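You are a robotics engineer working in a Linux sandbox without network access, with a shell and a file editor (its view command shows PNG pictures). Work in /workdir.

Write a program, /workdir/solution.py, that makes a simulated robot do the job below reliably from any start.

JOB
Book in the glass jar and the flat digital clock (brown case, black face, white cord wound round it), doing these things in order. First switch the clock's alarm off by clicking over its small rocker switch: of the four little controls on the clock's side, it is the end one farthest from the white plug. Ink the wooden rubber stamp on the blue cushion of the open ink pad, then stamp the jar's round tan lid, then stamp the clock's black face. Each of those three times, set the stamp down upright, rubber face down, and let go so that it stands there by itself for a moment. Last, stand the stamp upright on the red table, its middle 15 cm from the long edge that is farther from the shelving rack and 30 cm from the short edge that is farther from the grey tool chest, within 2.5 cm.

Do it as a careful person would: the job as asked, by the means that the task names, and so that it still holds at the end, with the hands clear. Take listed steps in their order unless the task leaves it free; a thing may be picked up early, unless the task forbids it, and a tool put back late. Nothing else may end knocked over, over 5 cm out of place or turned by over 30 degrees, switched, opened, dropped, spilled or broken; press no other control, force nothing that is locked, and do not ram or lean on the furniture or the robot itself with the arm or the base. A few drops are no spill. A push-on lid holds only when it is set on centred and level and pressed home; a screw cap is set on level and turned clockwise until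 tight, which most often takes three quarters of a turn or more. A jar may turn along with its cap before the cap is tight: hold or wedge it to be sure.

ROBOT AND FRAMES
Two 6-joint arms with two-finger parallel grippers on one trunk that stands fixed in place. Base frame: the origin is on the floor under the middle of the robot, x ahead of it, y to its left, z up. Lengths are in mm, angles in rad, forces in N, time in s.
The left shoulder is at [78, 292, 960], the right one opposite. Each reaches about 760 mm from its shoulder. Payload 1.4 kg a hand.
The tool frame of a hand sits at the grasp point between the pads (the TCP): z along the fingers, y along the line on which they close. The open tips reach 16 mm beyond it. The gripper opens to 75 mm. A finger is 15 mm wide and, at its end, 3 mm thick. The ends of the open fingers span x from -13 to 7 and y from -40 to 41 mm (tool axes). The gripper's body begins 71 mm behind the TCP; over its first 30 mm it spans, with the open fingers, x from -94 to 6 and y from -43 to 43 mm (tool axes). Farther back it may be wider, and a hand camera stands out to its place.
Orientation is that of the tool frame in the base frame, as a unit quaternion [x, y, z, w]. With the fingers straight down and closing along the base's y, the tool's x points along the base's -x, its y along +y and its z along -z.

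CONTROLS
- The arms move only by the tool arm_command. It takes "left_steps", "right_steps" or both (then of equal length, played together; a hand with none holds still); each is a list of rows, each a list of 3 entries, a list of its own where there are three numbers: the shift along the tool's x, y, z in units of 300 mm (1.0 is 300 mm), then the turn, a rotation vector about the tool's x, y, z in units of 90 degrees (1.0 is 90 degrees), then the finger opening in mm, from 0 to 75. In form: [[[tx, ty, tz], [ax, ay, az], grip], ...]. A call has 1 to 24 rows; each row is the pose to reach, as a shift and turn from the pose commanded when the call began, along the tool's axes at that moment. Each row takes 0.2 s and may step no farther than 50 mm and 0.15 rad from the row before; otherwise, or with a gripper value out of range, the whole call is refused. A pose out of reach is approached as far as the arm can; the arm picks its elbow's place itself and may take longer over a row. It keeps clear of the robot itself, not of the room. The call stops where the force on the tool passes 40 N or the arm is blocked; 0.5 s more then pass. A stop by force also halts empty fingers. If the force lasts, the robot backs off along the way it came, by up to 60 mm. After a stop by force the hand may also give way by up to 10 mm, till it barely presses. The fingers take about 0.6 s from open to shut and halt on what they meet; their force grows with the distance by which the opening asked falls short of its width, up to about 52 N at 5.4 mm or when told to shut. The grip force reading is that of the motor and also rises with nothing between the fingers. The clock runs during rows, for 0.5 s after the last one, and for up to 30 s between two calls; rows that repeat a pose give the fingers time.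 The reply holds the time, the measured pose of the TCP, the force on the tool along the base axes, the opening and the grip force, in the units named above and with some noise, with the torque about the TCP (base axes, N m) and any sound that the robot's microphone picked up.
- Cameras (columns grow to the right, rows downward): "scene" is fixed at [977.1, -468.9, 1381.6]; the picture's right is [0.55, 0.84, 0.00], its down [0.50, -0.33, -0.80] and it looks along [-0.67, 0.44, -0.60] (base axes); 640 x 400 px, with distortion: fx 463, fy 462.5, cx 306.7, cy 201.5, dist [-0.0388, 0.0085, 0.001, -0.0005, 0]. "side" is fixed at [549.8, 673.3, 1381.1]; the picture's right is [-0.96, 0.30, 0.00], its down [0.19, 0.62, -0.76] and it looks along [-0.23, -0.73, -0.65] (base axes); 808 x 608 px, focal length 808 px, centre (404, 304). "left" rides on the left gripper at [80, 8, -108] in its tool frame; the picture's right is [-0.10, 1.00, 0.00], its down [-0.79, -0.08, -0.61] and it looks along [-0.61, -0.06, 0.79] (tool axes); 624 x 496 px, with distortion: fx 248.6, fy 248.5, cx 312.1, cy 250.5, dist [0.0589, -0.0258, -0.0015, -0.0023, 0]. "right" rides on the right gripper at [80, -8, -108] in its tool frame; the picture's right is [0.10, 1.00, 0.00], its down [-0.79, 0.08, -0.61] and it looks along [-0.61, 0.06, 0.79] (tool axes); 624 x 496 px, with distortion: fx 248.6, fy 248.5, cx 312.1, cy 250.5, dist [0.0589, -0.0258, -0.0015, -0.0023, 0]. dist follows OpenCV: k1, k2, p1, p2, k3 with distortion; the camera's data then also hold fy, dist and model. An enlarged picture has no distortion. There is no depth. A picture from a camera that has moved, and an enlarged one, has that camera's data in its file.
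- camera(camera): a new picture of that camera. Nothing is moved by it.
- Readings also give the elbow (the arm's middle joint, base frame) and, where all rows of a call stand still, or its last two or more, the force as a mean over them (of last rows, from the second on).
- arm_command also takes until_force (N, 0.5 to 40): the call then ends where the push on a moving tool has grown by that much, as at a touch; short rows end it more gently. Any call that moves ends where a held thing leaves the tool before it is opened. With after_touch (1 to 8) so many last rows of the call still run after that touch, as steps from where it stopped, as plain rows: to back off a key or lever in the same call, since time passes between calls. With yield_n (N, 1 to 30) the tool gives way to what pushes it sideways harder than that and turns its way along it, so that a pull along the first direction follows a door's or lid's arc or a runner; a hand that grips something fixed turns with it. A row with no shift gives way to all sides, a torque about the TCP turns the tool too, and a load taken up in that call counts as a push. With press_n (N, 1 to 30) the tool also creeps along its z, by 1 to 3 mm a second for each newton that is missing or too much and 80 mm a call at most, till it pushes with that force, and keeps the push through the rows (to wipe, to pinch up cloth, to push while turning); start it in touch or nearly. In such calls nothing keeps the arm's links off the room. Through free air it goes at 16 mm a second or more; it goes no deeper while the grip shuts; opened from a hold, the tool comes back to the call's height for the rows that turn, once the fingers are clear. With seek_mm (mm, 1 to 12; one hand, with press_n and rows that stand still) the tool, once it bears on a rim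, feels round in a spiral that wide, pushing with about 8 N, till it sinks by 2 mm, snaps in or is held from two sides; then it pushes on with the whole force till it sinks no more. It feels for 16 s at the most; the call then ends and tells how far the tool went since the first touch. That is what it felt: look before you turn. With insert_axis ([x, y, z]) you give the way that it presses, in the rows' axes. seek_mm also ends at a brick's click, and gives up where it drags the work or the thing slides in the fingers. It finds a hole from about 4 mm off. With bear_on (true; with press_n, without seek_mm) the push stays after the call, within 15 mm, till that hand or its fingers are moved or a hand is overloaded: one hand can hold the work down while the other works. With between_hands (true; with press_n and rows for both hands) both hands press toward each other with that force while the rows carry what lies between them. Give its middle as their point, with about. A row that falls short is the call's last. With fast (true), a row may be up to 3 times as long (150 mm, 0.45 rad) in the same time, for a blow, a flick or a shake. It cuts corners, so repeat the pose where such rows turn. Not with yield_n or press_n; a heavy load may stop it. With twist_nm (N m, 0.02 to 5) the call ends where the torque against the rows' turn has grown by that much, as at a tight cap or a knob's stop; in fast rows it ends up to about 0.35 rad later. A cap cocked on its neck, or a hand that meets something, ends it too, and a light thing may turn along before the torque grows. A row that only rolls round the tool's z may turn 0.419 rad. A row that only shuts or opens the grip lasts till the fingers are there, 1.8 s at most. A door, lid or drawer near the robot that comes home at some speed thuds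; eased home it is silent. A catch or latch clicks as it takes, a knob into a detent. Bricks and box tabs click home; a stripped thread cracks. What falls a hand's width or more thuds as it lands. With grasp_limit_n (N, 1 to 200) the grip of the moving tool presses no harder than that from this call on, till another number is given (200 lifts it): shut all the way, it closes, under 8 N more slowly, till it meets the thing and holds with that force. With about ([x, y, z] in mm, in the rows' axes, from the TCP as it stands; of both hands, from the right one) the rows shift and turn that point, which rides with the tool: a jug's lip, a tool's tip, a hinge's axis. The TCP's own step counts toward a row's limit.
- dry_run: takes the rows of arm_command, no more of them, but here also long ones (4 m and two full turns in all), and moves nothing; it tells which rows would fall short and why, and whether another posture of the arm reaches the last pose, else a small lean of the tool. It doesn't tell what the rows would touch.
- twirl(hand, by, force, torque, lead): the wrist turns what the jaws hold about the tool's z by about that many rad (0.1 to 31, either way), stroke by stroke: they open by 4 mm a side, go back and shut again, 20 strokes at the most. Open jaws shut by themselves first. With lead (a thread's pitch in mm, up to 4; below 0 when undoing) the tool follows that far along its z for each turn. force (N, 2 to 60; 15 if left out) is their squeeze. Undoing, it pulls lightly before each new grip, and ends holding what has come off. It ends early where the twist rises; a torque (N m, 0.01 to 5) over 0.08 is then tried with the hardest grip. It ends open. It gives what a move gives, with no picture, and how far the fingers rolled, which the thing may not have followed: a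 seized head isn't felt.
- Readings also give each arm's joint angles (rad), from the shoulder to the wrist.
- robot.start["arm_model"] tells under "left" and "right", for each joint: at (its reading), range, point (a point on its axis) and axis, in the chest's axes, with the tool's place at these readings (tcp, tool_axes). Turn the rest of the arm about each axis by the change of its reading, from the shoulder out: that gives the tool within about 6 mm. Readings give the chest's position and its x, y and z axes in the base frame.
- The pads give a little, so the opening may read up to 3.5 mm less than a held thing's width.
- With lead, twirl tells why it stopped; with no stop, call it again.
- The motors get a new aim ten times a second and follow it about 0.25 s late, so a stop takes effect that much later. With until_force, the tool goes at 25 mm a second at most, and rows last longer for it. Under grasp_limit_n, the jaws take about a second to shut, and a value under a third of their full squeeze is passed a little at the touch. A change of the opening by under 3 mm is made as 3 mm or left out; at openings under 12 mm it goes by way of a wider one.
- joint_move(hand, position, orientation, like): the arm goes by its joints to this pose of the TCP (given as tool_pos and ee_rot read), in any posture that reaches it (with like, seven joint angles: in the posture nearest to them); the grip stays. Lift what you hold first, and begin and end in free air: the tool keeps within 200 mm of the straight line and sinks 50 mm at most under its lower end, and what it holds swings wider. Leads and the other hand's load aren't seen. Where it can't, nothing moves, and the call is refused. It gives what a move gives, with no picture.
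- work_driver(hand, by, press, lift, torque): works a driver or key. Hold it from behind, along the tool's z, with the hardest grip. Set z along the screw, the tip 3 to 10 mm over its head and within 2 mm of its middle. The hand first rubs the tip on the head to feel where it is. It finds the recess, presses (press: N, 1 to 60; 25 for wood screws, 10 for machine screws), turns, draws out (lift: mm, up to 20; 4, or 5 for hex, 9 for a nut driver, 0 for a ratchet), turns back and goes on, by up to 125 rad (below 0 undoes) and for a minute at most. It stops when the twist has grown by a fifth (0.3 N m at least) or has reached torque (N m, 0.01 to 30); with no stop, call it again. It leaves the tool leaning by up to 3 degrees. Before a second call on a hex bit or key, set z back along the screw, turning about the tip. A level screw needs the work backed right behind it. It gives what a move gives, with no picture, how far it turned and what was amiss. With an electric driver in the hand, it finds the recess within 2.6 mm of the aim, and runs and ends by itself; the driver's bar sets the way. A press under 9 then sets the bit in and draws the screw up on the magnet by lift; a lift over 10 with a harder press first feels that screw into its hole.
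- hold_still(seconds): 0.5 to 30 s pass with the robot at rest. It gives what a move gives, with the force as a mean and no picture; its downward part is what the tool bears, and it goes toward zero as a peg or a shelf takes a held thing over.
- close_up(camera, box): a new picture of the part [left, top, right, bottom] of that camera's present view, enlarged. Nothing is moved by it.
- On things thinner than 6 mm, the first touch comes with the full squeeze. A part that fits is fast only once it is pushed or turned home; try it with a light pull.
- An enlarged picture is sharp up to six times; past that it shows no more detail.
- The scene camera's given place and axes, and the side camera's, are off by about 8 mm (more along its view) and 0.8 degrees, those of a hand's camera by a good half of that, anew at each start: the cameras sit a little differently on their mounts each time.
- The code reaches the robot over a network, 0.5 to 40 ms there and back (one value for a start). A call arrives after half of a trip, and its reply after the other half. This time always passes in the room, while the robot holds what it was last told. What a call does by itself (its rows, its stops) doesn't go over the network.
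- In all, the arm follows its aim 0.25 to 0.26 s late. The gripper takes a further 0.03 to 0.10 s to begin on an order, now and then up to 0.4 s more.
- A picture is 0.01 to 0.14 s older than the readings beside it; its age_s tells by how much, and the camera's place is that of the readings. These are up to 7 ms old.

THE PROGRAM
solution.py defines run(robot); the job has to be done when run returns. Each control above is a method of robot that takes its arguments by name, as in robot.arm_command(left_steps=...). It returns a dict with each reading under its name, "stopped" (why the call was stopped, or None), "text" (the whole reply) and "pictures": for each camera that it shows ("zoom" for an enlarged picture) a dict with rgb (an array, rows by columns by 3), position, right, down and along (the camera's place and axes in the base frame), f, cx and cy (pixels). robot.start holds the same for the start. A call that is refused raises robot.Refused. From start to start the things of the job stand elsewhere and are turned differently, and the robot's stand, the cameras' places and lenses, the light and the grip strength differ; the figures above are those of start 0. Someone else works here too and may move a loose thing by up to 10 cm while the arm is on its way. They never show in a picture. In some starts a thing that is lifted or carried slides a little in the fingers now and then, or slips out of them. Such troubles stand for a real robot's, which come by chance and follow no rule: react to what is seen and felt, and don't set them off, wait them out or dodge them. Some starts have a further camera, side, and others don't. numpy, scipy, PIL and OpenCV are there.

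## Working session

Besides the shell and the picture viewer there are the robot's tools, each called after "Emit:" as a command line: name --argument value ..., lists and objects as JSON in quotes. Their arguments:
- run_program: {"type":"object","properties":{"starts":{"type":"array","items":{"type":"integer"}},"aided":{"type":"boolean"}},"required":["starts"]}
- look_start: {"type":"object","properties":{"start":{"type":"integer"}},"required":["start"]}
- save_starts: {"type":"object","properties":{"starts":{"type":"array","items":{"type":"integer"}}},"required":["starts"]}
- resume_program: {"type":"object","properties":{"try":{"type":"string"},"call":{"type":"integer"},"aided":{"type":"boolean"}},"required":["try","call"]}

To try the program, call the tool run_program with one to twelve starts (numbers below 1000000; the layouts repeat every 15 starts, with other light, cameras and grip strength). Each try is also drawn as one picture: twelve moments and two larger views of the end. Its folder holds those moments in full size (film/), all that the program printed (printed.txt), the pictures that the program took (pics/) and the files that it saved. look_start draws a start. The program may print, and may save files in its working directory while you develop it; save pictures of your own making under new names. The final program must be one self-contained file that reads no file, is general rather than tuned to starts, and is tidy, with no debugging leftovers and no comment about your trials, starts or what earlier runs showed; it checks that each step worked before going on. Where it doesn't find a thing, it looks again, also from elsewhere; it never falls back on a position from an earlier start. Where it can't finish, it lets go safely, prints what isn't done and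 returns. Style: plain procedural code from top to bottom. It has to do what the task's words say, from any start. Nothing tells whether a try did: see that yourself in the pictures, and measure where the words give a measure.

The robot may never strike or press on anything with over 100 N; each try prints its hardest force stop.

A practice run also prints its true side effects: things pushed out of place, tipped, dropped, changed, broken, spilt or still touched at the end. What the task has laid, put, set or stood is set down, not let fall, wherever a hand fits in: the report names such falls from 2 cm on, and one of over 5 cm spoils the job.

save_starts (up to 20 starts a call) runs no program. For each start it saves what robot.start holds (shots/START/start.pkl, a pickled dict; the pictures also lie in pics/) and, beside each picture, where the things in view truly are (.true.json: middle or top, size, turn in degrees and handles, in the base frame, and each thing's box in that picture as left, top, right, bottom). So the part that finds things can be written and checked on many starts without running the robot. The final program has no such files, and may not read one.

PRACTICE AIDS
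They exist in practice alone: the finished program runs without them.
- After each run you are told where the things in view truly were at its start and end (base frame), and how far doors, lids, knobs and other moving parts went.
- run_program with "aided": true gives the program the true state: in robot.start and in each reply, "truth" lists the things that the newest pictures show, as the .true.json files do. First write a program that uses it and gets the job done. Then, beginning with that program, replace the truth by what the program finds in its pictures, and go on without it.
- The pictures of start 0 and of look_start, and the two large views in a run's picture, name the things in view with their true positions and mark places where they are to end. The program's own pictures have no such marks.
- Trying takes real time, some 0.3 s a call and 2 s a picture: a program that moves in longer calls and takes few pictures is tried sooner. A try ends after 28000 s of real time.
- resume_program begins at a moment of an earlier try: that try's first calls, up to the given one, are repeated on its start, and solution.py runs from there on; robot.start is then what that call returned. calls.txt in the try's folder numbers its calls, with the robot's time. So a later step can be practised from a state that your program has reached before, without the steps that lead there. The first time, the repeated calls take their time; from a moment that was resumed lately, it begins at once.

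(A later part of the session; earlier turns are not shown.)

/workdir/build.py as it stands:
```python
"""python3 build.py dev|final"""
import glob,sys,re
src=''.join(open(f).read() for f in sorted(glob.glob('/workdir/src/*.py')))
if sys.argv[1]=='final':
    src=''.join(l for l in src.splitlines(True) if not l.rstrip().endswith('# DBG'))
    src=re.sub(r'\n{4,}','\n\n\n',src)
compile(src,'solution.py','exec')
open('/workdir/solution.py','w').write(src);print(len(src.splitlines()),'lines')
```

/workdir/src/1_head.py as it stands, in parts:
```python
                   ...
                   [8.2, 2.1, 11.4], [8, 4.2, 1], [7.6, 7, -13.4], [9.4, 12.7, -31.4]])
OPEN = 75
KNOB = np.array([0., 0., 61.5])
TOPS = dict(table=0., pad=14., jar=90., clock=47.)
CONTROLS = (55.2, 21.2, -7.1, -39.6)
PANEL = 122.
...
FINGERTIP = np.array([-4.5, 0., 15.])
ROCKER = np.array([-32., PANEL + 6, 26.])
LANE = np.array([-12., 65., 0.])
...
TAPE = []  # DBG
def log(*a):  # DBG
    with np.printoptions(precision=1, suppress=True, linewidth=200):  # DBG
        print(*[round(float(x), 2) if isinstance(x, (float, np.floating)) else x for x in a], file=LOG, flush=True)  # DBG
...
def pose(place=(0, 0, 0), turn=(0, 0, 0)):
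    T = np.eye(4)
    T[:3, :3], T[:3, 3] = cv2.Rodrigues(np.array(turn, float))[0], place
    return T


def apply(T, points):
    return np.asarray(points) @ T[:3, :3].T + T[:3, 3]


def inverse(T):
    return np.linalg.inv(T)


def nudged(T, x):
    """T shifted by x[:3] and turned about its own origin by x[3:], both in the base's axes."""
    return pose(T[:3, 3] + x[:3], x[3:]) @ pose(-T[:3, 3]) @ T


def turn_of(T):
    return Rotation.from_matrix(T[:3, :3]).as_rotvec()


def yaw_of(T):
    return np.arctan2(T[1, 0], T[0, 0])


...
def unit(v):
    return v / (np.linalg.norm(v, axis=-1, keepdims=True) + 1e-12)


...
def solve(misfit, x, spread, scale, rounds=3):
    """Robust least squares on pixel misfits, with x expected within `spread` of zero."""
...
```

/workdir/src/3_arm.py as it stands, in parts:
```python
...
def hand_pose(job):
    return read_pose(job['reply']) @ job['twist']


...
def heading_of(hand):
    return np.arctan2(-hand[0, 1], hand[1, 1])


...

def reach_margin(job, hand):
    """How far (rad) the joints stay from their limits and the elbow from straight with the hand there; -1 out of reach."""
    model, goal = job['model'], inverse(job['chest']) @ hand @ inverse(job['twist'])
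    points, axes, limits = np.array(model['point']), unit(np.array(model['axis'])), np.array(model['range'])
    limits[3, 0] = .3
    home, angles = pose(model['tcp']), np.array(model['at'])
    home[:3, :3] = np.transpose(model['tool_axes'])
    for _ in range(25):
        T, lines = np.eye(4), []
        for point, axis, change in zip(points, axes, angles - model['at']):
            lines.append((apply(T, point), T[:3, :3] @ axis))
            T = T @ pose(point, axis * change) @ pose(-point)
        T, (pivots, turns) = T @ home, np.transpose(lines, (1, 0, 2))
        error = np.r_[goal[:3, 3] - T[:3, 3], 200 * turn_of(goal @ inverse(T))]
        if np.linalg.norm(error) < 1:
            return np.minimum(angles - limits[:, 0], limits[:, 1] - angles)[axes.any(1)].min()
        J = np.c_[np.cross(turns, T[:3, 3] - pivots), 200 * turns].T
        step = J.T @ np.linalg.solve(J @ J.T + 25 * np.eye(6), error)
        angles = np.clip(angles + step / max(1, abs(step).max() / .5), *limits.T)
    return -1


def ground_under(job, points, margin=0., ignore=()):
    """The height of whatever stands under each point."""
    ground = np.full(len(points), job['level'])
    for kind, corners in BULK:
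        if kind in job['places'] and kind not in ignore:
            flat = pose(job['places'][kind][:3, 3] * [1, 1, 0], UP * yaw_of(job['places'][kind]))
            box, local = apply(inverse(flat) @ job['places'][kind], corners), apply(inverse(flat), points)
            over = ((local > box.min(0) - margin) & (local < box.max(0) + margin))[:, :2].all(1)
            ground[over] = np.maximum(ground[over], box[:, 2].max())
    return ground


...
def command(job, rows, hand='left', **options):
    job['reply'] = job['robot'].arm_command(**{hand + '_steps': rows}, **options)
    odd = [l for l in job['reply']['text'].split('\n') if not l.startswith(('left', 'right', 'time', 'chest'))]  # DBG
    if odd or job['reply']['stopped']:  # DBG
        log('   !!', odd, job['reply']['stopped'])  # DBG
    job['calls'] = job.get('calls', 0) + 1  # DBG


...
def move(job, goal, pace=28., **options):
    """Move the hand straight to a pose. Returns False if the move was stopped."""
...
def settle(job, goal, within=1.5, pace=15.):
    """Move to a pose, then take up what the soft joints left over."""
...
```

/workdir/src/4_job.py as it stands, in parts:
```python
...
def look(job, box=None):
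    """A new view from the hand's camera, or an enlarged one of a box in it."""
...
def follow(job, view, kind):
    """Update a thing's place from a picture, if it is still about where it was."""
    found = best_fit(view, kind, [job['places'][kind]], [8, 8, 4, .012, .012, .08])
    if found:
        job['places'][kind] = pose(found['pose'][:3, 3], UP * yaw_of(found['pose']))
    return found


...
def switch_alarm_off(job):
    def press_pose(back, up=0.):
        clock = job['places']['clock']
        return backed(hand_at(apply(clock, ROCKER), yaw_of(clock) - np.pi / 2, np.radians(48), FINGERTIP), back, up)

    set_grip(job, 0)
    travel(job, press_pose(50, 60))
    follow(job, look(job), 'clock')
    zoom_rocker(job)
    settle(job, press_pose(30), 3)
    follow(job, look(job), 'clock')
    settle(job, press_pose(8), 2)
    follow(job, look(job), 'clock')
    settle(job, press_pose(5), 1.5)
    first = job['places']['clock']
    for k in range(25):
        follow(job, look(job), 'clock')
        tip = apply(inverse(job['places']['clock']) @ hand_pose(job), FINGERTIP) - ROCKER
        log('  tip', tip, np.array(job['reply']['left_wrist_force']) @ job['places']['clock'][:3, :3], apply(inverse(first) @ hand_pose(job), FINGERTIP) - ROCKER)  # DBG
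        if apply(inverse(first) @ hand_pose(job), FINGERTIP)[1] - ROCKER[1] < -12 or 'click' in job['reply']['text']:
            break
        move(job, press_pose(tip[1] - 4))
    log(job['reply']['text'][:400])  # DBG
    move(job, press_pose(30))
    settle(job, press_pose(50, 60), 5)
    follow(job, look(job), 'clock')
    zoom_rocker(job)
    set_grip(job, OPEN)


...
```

```bash
cd /workdir && python3 - <<'E'
s=open('src/3_arm.py').read()
a=s.index("def reach_margin");b=s.index("def ground_under")
s=s[:a]+'''def arm_at(job, angles):
    """The hand's pose at these joint angles, and how each joint shifts and turns it."""
    model, T, lines = job['model'], job['chest'], []
    for point, axis, change in zip(np.array(model['point']), unit(np.array(model['axis'])), np.subtract(angles, model['at'])):
        lines.append((apply(T, point), T[:3, :3] @ axis))
        T = T @ pose(point, axis * change) @ pose(-point)
    home = pose(model['tcp'])
    home[:3, :3] = np.transpose(model['tool_axes'])
    T, (pivots, axes) = T @ home @ job['twist'], np.transpose(lines, (1, 0, 2))
    return T, np.c_[np.cross(axes, T[:3, 3] - pivots), axes].T


def reach_margin(job, hand):
    """How far (rad) the joints stay from their limits and the elbow from straight with the hand there; -1 out of reach."""
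    angles, limits, scale = np.array(job['model']['at']), np.array(job['model']['range']), np.repeat([1, 200], 3)
    limits[3, 0] = .3
    for _ in range(25):
        T, J = arm_at(job, angles)
        error, J = np.r_[hand[:3, 3] - T[:3, 3], turn_of(hand @ inverse(T))] * scale, J * scale[:, None]
        if np.linalg.norm(error) < 1:
            return np.minimum(angles - limits[:, 0], limits[:, 1] - angles)[J.any(0)].min()
        step = J.T @ np.linalg.solve(J @ J.T + 25 * np.eye(6), error)
        angles = np.clip(angles + step / max(1, abs(step).max() / .5), *limits.T)
    return -1


def leaning(job, force):
    """The pose to command so that the soft joints add this force at the fingertips, which stay where they are."""
    hand, J = hand_pose(job), arm_at(job, job['reply']['left_joint angles'])[1]
    torques = J.T @ np.r_[force, np.cross(hand[:3, :3] @ FINGERTIP, force)] / 1000
    return nudged(hand, J @ (torques / STIFFNESS))


'''+s[b:]
s=s.replace("""    job['reply'] = job['robot'].arm_command(**{hand + '_steps': rows}, **options)
""","""    job['reply'] = job['robot'].arm_command(**{hand + '_steps': rows}, **options)
    TAPE.append(('cmd', hand, rows[-1], {k: v for k, v in job['reply'].items() if k != 'pictures'}))  # DBG
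""")
open('src/3_arm.py','w').write(s)
s=open('src/1_head.py').read()
s=s.replace("OPEN = 75\n","OPEN = 75\nSTIFFNESS = np.array([80., 80., 80., 80., 20., 10., 10.])\n").replace("ROCKER = np.array([-32., PANEL + 6,","ROCKER = np.array([-32., PANEL + 8,")
open('src/1_head.py','w').write(s)
s=open('src/4_job.py').read()
a=s.index("    first = job['places']['clock']");b=s.index("    log(job['reply']['text'][:400])")
s=s[:a]+'''    first = job['places']['clock']
    way = np.array([np.cos(heading_of(press_pose(0))), np.sin(heading_of(press_pose(0))), 0])
    follow(job, look(job), 'clock')
    settle(job, press_pose(2), 1.2)
    for k in range(14):
        follow(job, look(job), 'clock')
        tip = apply(inverse(job['places']['clock']) @ hand_pose(job), FINGERTIP) - ROCKER
        log('  tip', k, tip, np.array(job['reply']['left_wrist_force']) @ job['places']['clock'][:3, :3], apply(inverse(first) @ hand_pose(job), FINGERTIP) - ROCKER, np.degrees(turn_of(inverse(press_pose(0)) @ hand_pose(job))), [(t['now'], t['pivot']) for t in job['reply'].get('truth', []) if t['name'] == 'alarm switch'])  # DBG
        if apply(inverse(first) @ hand_pose(job), FINGERTIP)[1] - ROCKER[1] < -10 or 'click' in job['reply']['text']:
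            break
        move(job, leaning(job, 1.2 * way))
    move(job, leaning(job, -1.2 * k * way))
'''+s[b:]
s=s.replace("yaw_of(clock) - np.pi / 2, np.radians(48)","yaw_of(clock) - np.radians(68), np.radians(50)")
s=s.replace("    log(job['reply']['text'][:400])  # DBG\n","")
open('src/4_job.py','w').write(s)
E
python3 build.py dev
```

```text
822 lines
```

Emit:
run_program --starts '[0,1]' --aided true

```text
start 0: the program ran to its end; ended at 34 s after 49 calls; force stops 0; side effects: none; picture: runs/009_start0/film.png
truly, at the start (base frame, mm): alarm switch middle [469.0, -100.0, 786.0], turned to 12.0 degrees (shut -12.0, open 12.0); rubber stamp middle [495.0, 142.0, 799.0], turned -135.0 degrees; ink pad top [367.0, 229.0, 774.0], turned -163.0 degrees; lid middle [608.0, 170.0, 837.0], turned -135.0 degrees; digital clock middle [586.0, -161.0, 785.0], turned -135.0 degrees; red table top [1115.0, 386.0, 760.0], turned -135.0 degrees; ink pad middle [377.0, 194.0, 768.0], turned -163.0 degrees; frosted glass jar middle [608.0, 170.0, 797.0], turned -135.0 degrees; minute button middle [513.0, -58.0, 786.0], slid to -0.0 (shut 0.0, open 2.0); hour button middle [537.0, -34.0, 786.0], slid to -0.0 (shut 0.0, open 2.0); alarm set button middle [493.0, -78.0, 786.0], slid to -0.0 (shut 0.0, open 2.0); clock plug middle [544.0, -62.0, 814.0], turned -42.0 degrees; number 6 strip outlet middle [616.0, 7.0, 789.0], slid to -0.0 (shut 0.0, open 0.0)
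truly, at the end (base frame, mm): alarm switch middle [476.0, -108.0, 786.0], turned to 12.0 degrees (shut -12.0, open 12.0); rubber stamp middle [495.0, 142.0, 799.0], turned -135.0 degrees; ink pad top [367.0, 229.0, 774.0], turned -163.0 degrees; lid middle [608.0, 170.0, 837.0], turned -135.0 degrees; digital clock middle [593.0, -167.0, 785.0], turned -135.0 degrees; red table top [1115.0, 386.0, 760.0], turned -135.0 degrees; alarm set button middle [499.0, -85.0, 786.0], slid to -0.0 (shut 0.0, open 2.0); minute button middle [519.0, -65.0, 786.0], slid to -0.0 (shut 0.0, open 2.0); clock plug middle [549.0, -69.0, 814.0], turned -42.0 degrees; hour button middle [543.0, -41.0, 786.0], slid to -0.0 (shut 0.0, open 2.0); clock cord middle [568.0, -147.0, 792.0]; number 6 strip outlet middle [616.0, 7.0, 789.0], slid to -0.0 (shut 0.0, open 0.0); number 3 strip outlet middle [663.0, -28.0, 789.0], slid to -0.0 (shut 0.0, open 0.0); flash rate dial middle [684.0, -149.0, 838.0], turned to 0.0 degrees (shut 0.0, open 270.0); number 5 strip outlet middle [659.0, 64.0, 789.0], slid to -0.0 (shut 0.0, open 0.0); power strip middle [684.0, 49.0, 779.0], turned -127.0 degrees
truly, parts that move: alarm switch turns from -12 (shut) to 12 (open) degrees: 12 at the start, 11.2 to 12 on the way, 12 at the end; minute button slides from 0 (shut) to 2 (open) mm: -0 at the start, -0 to -0 on the way, -0 at the end; hour button slides from 0 (shut) to 2 (open) mm: -0 at the start, -0 to -0 on the way, -0 at the end; alarm set button slides from 0 (shut) to 2 (open) mm: -0 at the start, -0 to -0 on the way, -0 at the end; number 6 strip outlet slides from 0 (shut) to 0 (open) mm: -0 at the start, -0 to -0 on the way, -0 at the end; number 5 strip outlet slides from 0 (shut) to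 0 (open) mm: -0 at the start, -0 to -0 on the way, -0 at the end; number 3 strip outlet slides from 0 (shut) to 0 (open) mm: -0 at the start, -0 to -0 on the way, -0 at the end; number 4 strip outlet slides from 0 (shut) to 0 (open) mm: -0 at the start, -0 to -0 on the way, -0 at the end

start 1: the program ran to its end; ended at 36 s after 47 calls; force stops 0; side effects: none; picture: runs/009_start1/film.png
truly, at the start (base frame, mm): alarm switch middle [469.0, -100.0, 786.0], turned to 12.0 degrees (shut -12.0, open 12.0); rubber stamp middle [495.0, 142.0, 799.0], turned -135.0 degrees; ink pad top [457.0, 20.0, 774.0], turned 70.0 degrees; lid middle [608.0, 170.0, 837.0], turned -135.0 degrees; digital clock middle [586.0, -161.0, 785.0], turned -135.0 degrees; red table top [1115.0, 386.0, 760.0], turned -135.0 degrees; alarm set button middle [493.0, -78.0, 786.0], slid to -0.0 (shut 0.0, open 2.0); minute button middle [513.0, -58.0, 786.0], slid to -0.0 (shut 0.0, open 2.0); clock plug middle [544.0, -62.0, 814.0], turned -42.0 degrees; ink pad middle [423.0, 33.0, 768.0], turned 70.0 degrees; hour button middle [537.0, -34.0, 786.0], slid to -0.0 (shut 0.0, open 2.0); clock cord middle [562.0, -140.0, 792.0]; frosted glass jar middle [608.0, 170.0, 797.0], turned -135.0 degrees; number 6 strip outlet middle [616.0, 7.0, 789.0], slid to -0.0 (shut 0.0, open 0.0); flash rate dial middle [684.0, -149.0, 838.0], turned to 0.0 degrees (shut 0.0, open 270.0); number 3 strip outlet middle [663.0, -28.0, 789.0], slid to -0.0 (shut 0.0, open 0.0)
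truly, at the end (base frame, mm): alarm switch middle [474.0, -103.0, 786.0], turned to 12.0 degrees (shut -12.0, open 12.0); rubber stamp middle [495.0, 142.0, 799.0], turned -135.0 degrees; ink pad top [457.0, 20.0, 774.0], turned 70.0 degrees; lid middle [608.0, 170.0, 837.0], turned -135.0 degrees; digital clock middle [590.0, -164.0, 785.0], turned -135.0 degrees; red table top [1115.0, 386.0, 760.0], turned -135.0 degrees; alarm set button middle [497.0, -81.0, 786.0], slid to -0.0 (shut 0.0, open 2.0); minute button middle [517.0, -61.0, 786.0], slid to -0.0 (shut 0.0, open 2.0); clock plug middle [547.0, -65.0, 814.0], turned -42.0 degrees; ink pad middle [423.0, 33.0, 768.0], turned 70.0 degrees; hour button middle [541.0, -37.0, 786.0], slid to -0.0 (shut 0.0, open 2.0); clock cord middle [566.0, -143.0, 792.0]; number 6 strip outlet middle [616.0, 7.0, 789.0], slid to -0.0 (shut 0.0, open 0.0); number 3 strip outlet middle [663.0, -28.0, 789.0], slid to -0.0 (shut 0.0, open 0.0); flash rate dial middle [684.0, -149.0, 838.0], turned to 0.0 degrees (shut 0.0, open 270.0); number 5 strip outlet middle [659.0, 64.0, 789.0], slid to -0.0 (shut 0.0, open 0.0)
truly, parts that move: alarm switch turns from -12 (shut) to 12 (open) degrees: 12 at the start, 11.2 to 12 on the way, 12 at the end; alarm set button slides from 0 (shut) to 2 (open) mm: -0 at the start, -0 to -0 on the way, -0 at the end; minute button slides from 0 (shut) to 2 (open) mm: -0 at the start, -0 to -0 on the way, -0 at the end; hour button slides from 0 (shut) to 2 (open) mm: -0 at the start, -0 to -0 on the way, -0 at the end; number 6 strip outlet slides from 0 (shut) to 0 (open) mm: -0 at the start, -0 to -0 on the way, -0 at the end; flash rate dial turns from 0 (shut) to 270 (open) degrees: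 0 at the start, 0 to 0 on the way, 0 at the end; number 3 strip outlet slides from 0 (shut) to 0 (open) mm: -0 at the start, -0 to -0 on the way, -0 at the end; number 5 strip outlet slides from 0 (shut) to 0 (open) mm: -0 at the start, -0 to -0 on the way, -0 at the end
```

```bash
cd /workdir && for s in 0 1; do echo == $s; grep -E "tip|!!|Error" runs/009_start$s/log.txt | cut -c1-170; done
```

```text
== 0
  tip 0 [-1.6  2.2 -0.8] [-0.1  6.   0.9] [-1.   2.3 -0.2] [-0.3  0.1 -0.1] [(12.0, [470.0, -101.0, 786.0])]
  tip 1 [-1.4  1.8 -0.9] [-0.3  4.   0.9] [-0.6  2.2 -0. ] [-0.4  0.2 -0.2] [(11.8, [470.0, -101.0, 786.0])]
  tip 2 [-1.3  1.8 -0.3] [-0.8  5.   0.9] [-0.   2.   0.5] [-0.5  0.2 -0.2] [(11.6, [470.0, -101.0, 786.0])]
  tip 3 [-0.7  2.1 -0.4] [-1.6  5.   0.2] [1.  2.4 1. ] [-0.7  0.2 -0.2] [(11.5, [470.0, -101.0, 786.0])]
  tip 4 [-0.4  1.7  0.2] [-2.1  0.8 -0.6] [1.7 1.8 1.8] [-1.1  0.4 -0.2] [(11.3, [471.0, -101.0, 786.0])]
  tip 5 [1.6 2.7 0.2] [-2.3 -0.  -0.2] [3.8 2.2 2.2] [-1.5  0.3 -0.2] [(11.2, [471.0, -101.0, 786.0])]
  tip 6 [12.  -5.3  8.2] [-0.   5.2 -0.2] [14.  -5.6  9.8] [-3.1 -2.2 -1.9] [(12.0, [472.0, -102.0, 786.0])]
  tip 7 [18.7 -4.9  9.3] [-0.   7.3 -0.1] [19.9 -5.9 10.8] [-3.9 -2.4 -2.2] [(12.0, [472.0, -102.0, 786.0])]
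  tip 8 [21.3 -4.3 10.1] [-0.8  4.  -1.5] [22.3 -6.8 12.6] [-4.1 -2.9 -2.2] [(12.0, [472.0, -102.0, 786.0])]
  tip 9 [25.  -3.3 13.5] [-0.1  7.4 -1.3] [25.3 -8.9 16. ] [-3.9 -3.5 -1.7] [(12.0, [474.0, -104.0, 786.0])]
  tip 10 [27.  -3.5 18.7] [-0.2  1.4 -0.4] [ 26.6 -14.4  21.5] [-3.9 -4.9 -2.5] [(12.0, [477.0, -108.0, 786.0])]
== 1
  tip 0 [-0.2  1.9 -0.5] [0.1 4.1 1.9] [-0.4  2.8 -0.4] [-0.3  0.1  0.1] [(12.0, [470.0, -101.0, 786.0])]
  tip 1 [0.4 0.2 0. ] [-0.4  2.2  0.7] [0.3 1.3 0.6] [-0.6 -0.1 -0.2] [(11.8, [470.0, -101.0, 786.0])]
  tip 2 [-0.1  0.3 -0. ] [-1.8  2.6  0.3] [0.3 1.1 0.7] [-0.1 -0.  -0.1] [(11.7, [470.0, -101.0, 786.0])]
  tip 3 [ 0.   0.8 -0.2] [-0.6  6.5  0.6] [0.7 1.  0.7] [-0.1  0.1  0.1] [(11.6, [470.0, -101.0, 786.0])]
  tip 4 [ 0.1  0.6 -0.1] [-0.5  0.1 -1.1] [1.  0.8 1.1] [ 0. -0.  0.] [(11.3, [470.0, -101.0, 786.0])]
  tip 5 [ 0.5  0.8 -0.1] [-3.   5.6 -1. ] [1.6 0.8 1. ] [-0.1 -0.1  0.1] [(11.2, [470.0, -101.0, 786.0])]
  tip 6 [1.1 0.9 0.2] [-3.   1.6 -1.9] [2.5 0.7 1.5] [-0.3 -0.2 -0. ] [(11.2, [471.0, -101.0, 786.0])]
  tip 7 [10.4 -4.7  8. ] [-0.3  4.1 -2.5] [13.6 -7.8  9.6] [-0.8 -2.7 -0.9] [(12.0, [473.0, -101.0, 786.0])]
  tip 8 [18.1 -4.7  9.7] [-0.6  6.7 -1.2] [19.4 -8.  10.8] [-2.  -3.1 -1.2] [(12.0, [473.0, -102.0, 786.0])]
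  tip 9 [21.3 -4.6 14. ] [-0.3  6.3 -1. ] [ 22.3 -10.9  14.8] [-2.6 -3.9 -1.3] [(12.0, [475.0, -104.0, 786.0])]
```

```bash
cd /workdir; ls; ls runs; wc -l src/*
```

```text
build.py
cal.py
cal2.py
cal3.py
col.py
fing.pkl
fing.py
kin.py
lib.py
pics
rect.py
runs
shape.json
shape.py
shape2.py
sheet.py
shots
show.py
solution.py
src
start0
stiff.py
t1.py
tab.py
v
vis.py
002_start0
003_start0
003_start12
003_start4
004_start0
004_start12
004_start4
007_start0
008_start0
008_start1
008_start3
009_start0
009_start1
  131 src/1_head.py
  302 src/2_vision.py
  169 src/3_arm.py
  220 src/4_job.py
  822 total
```

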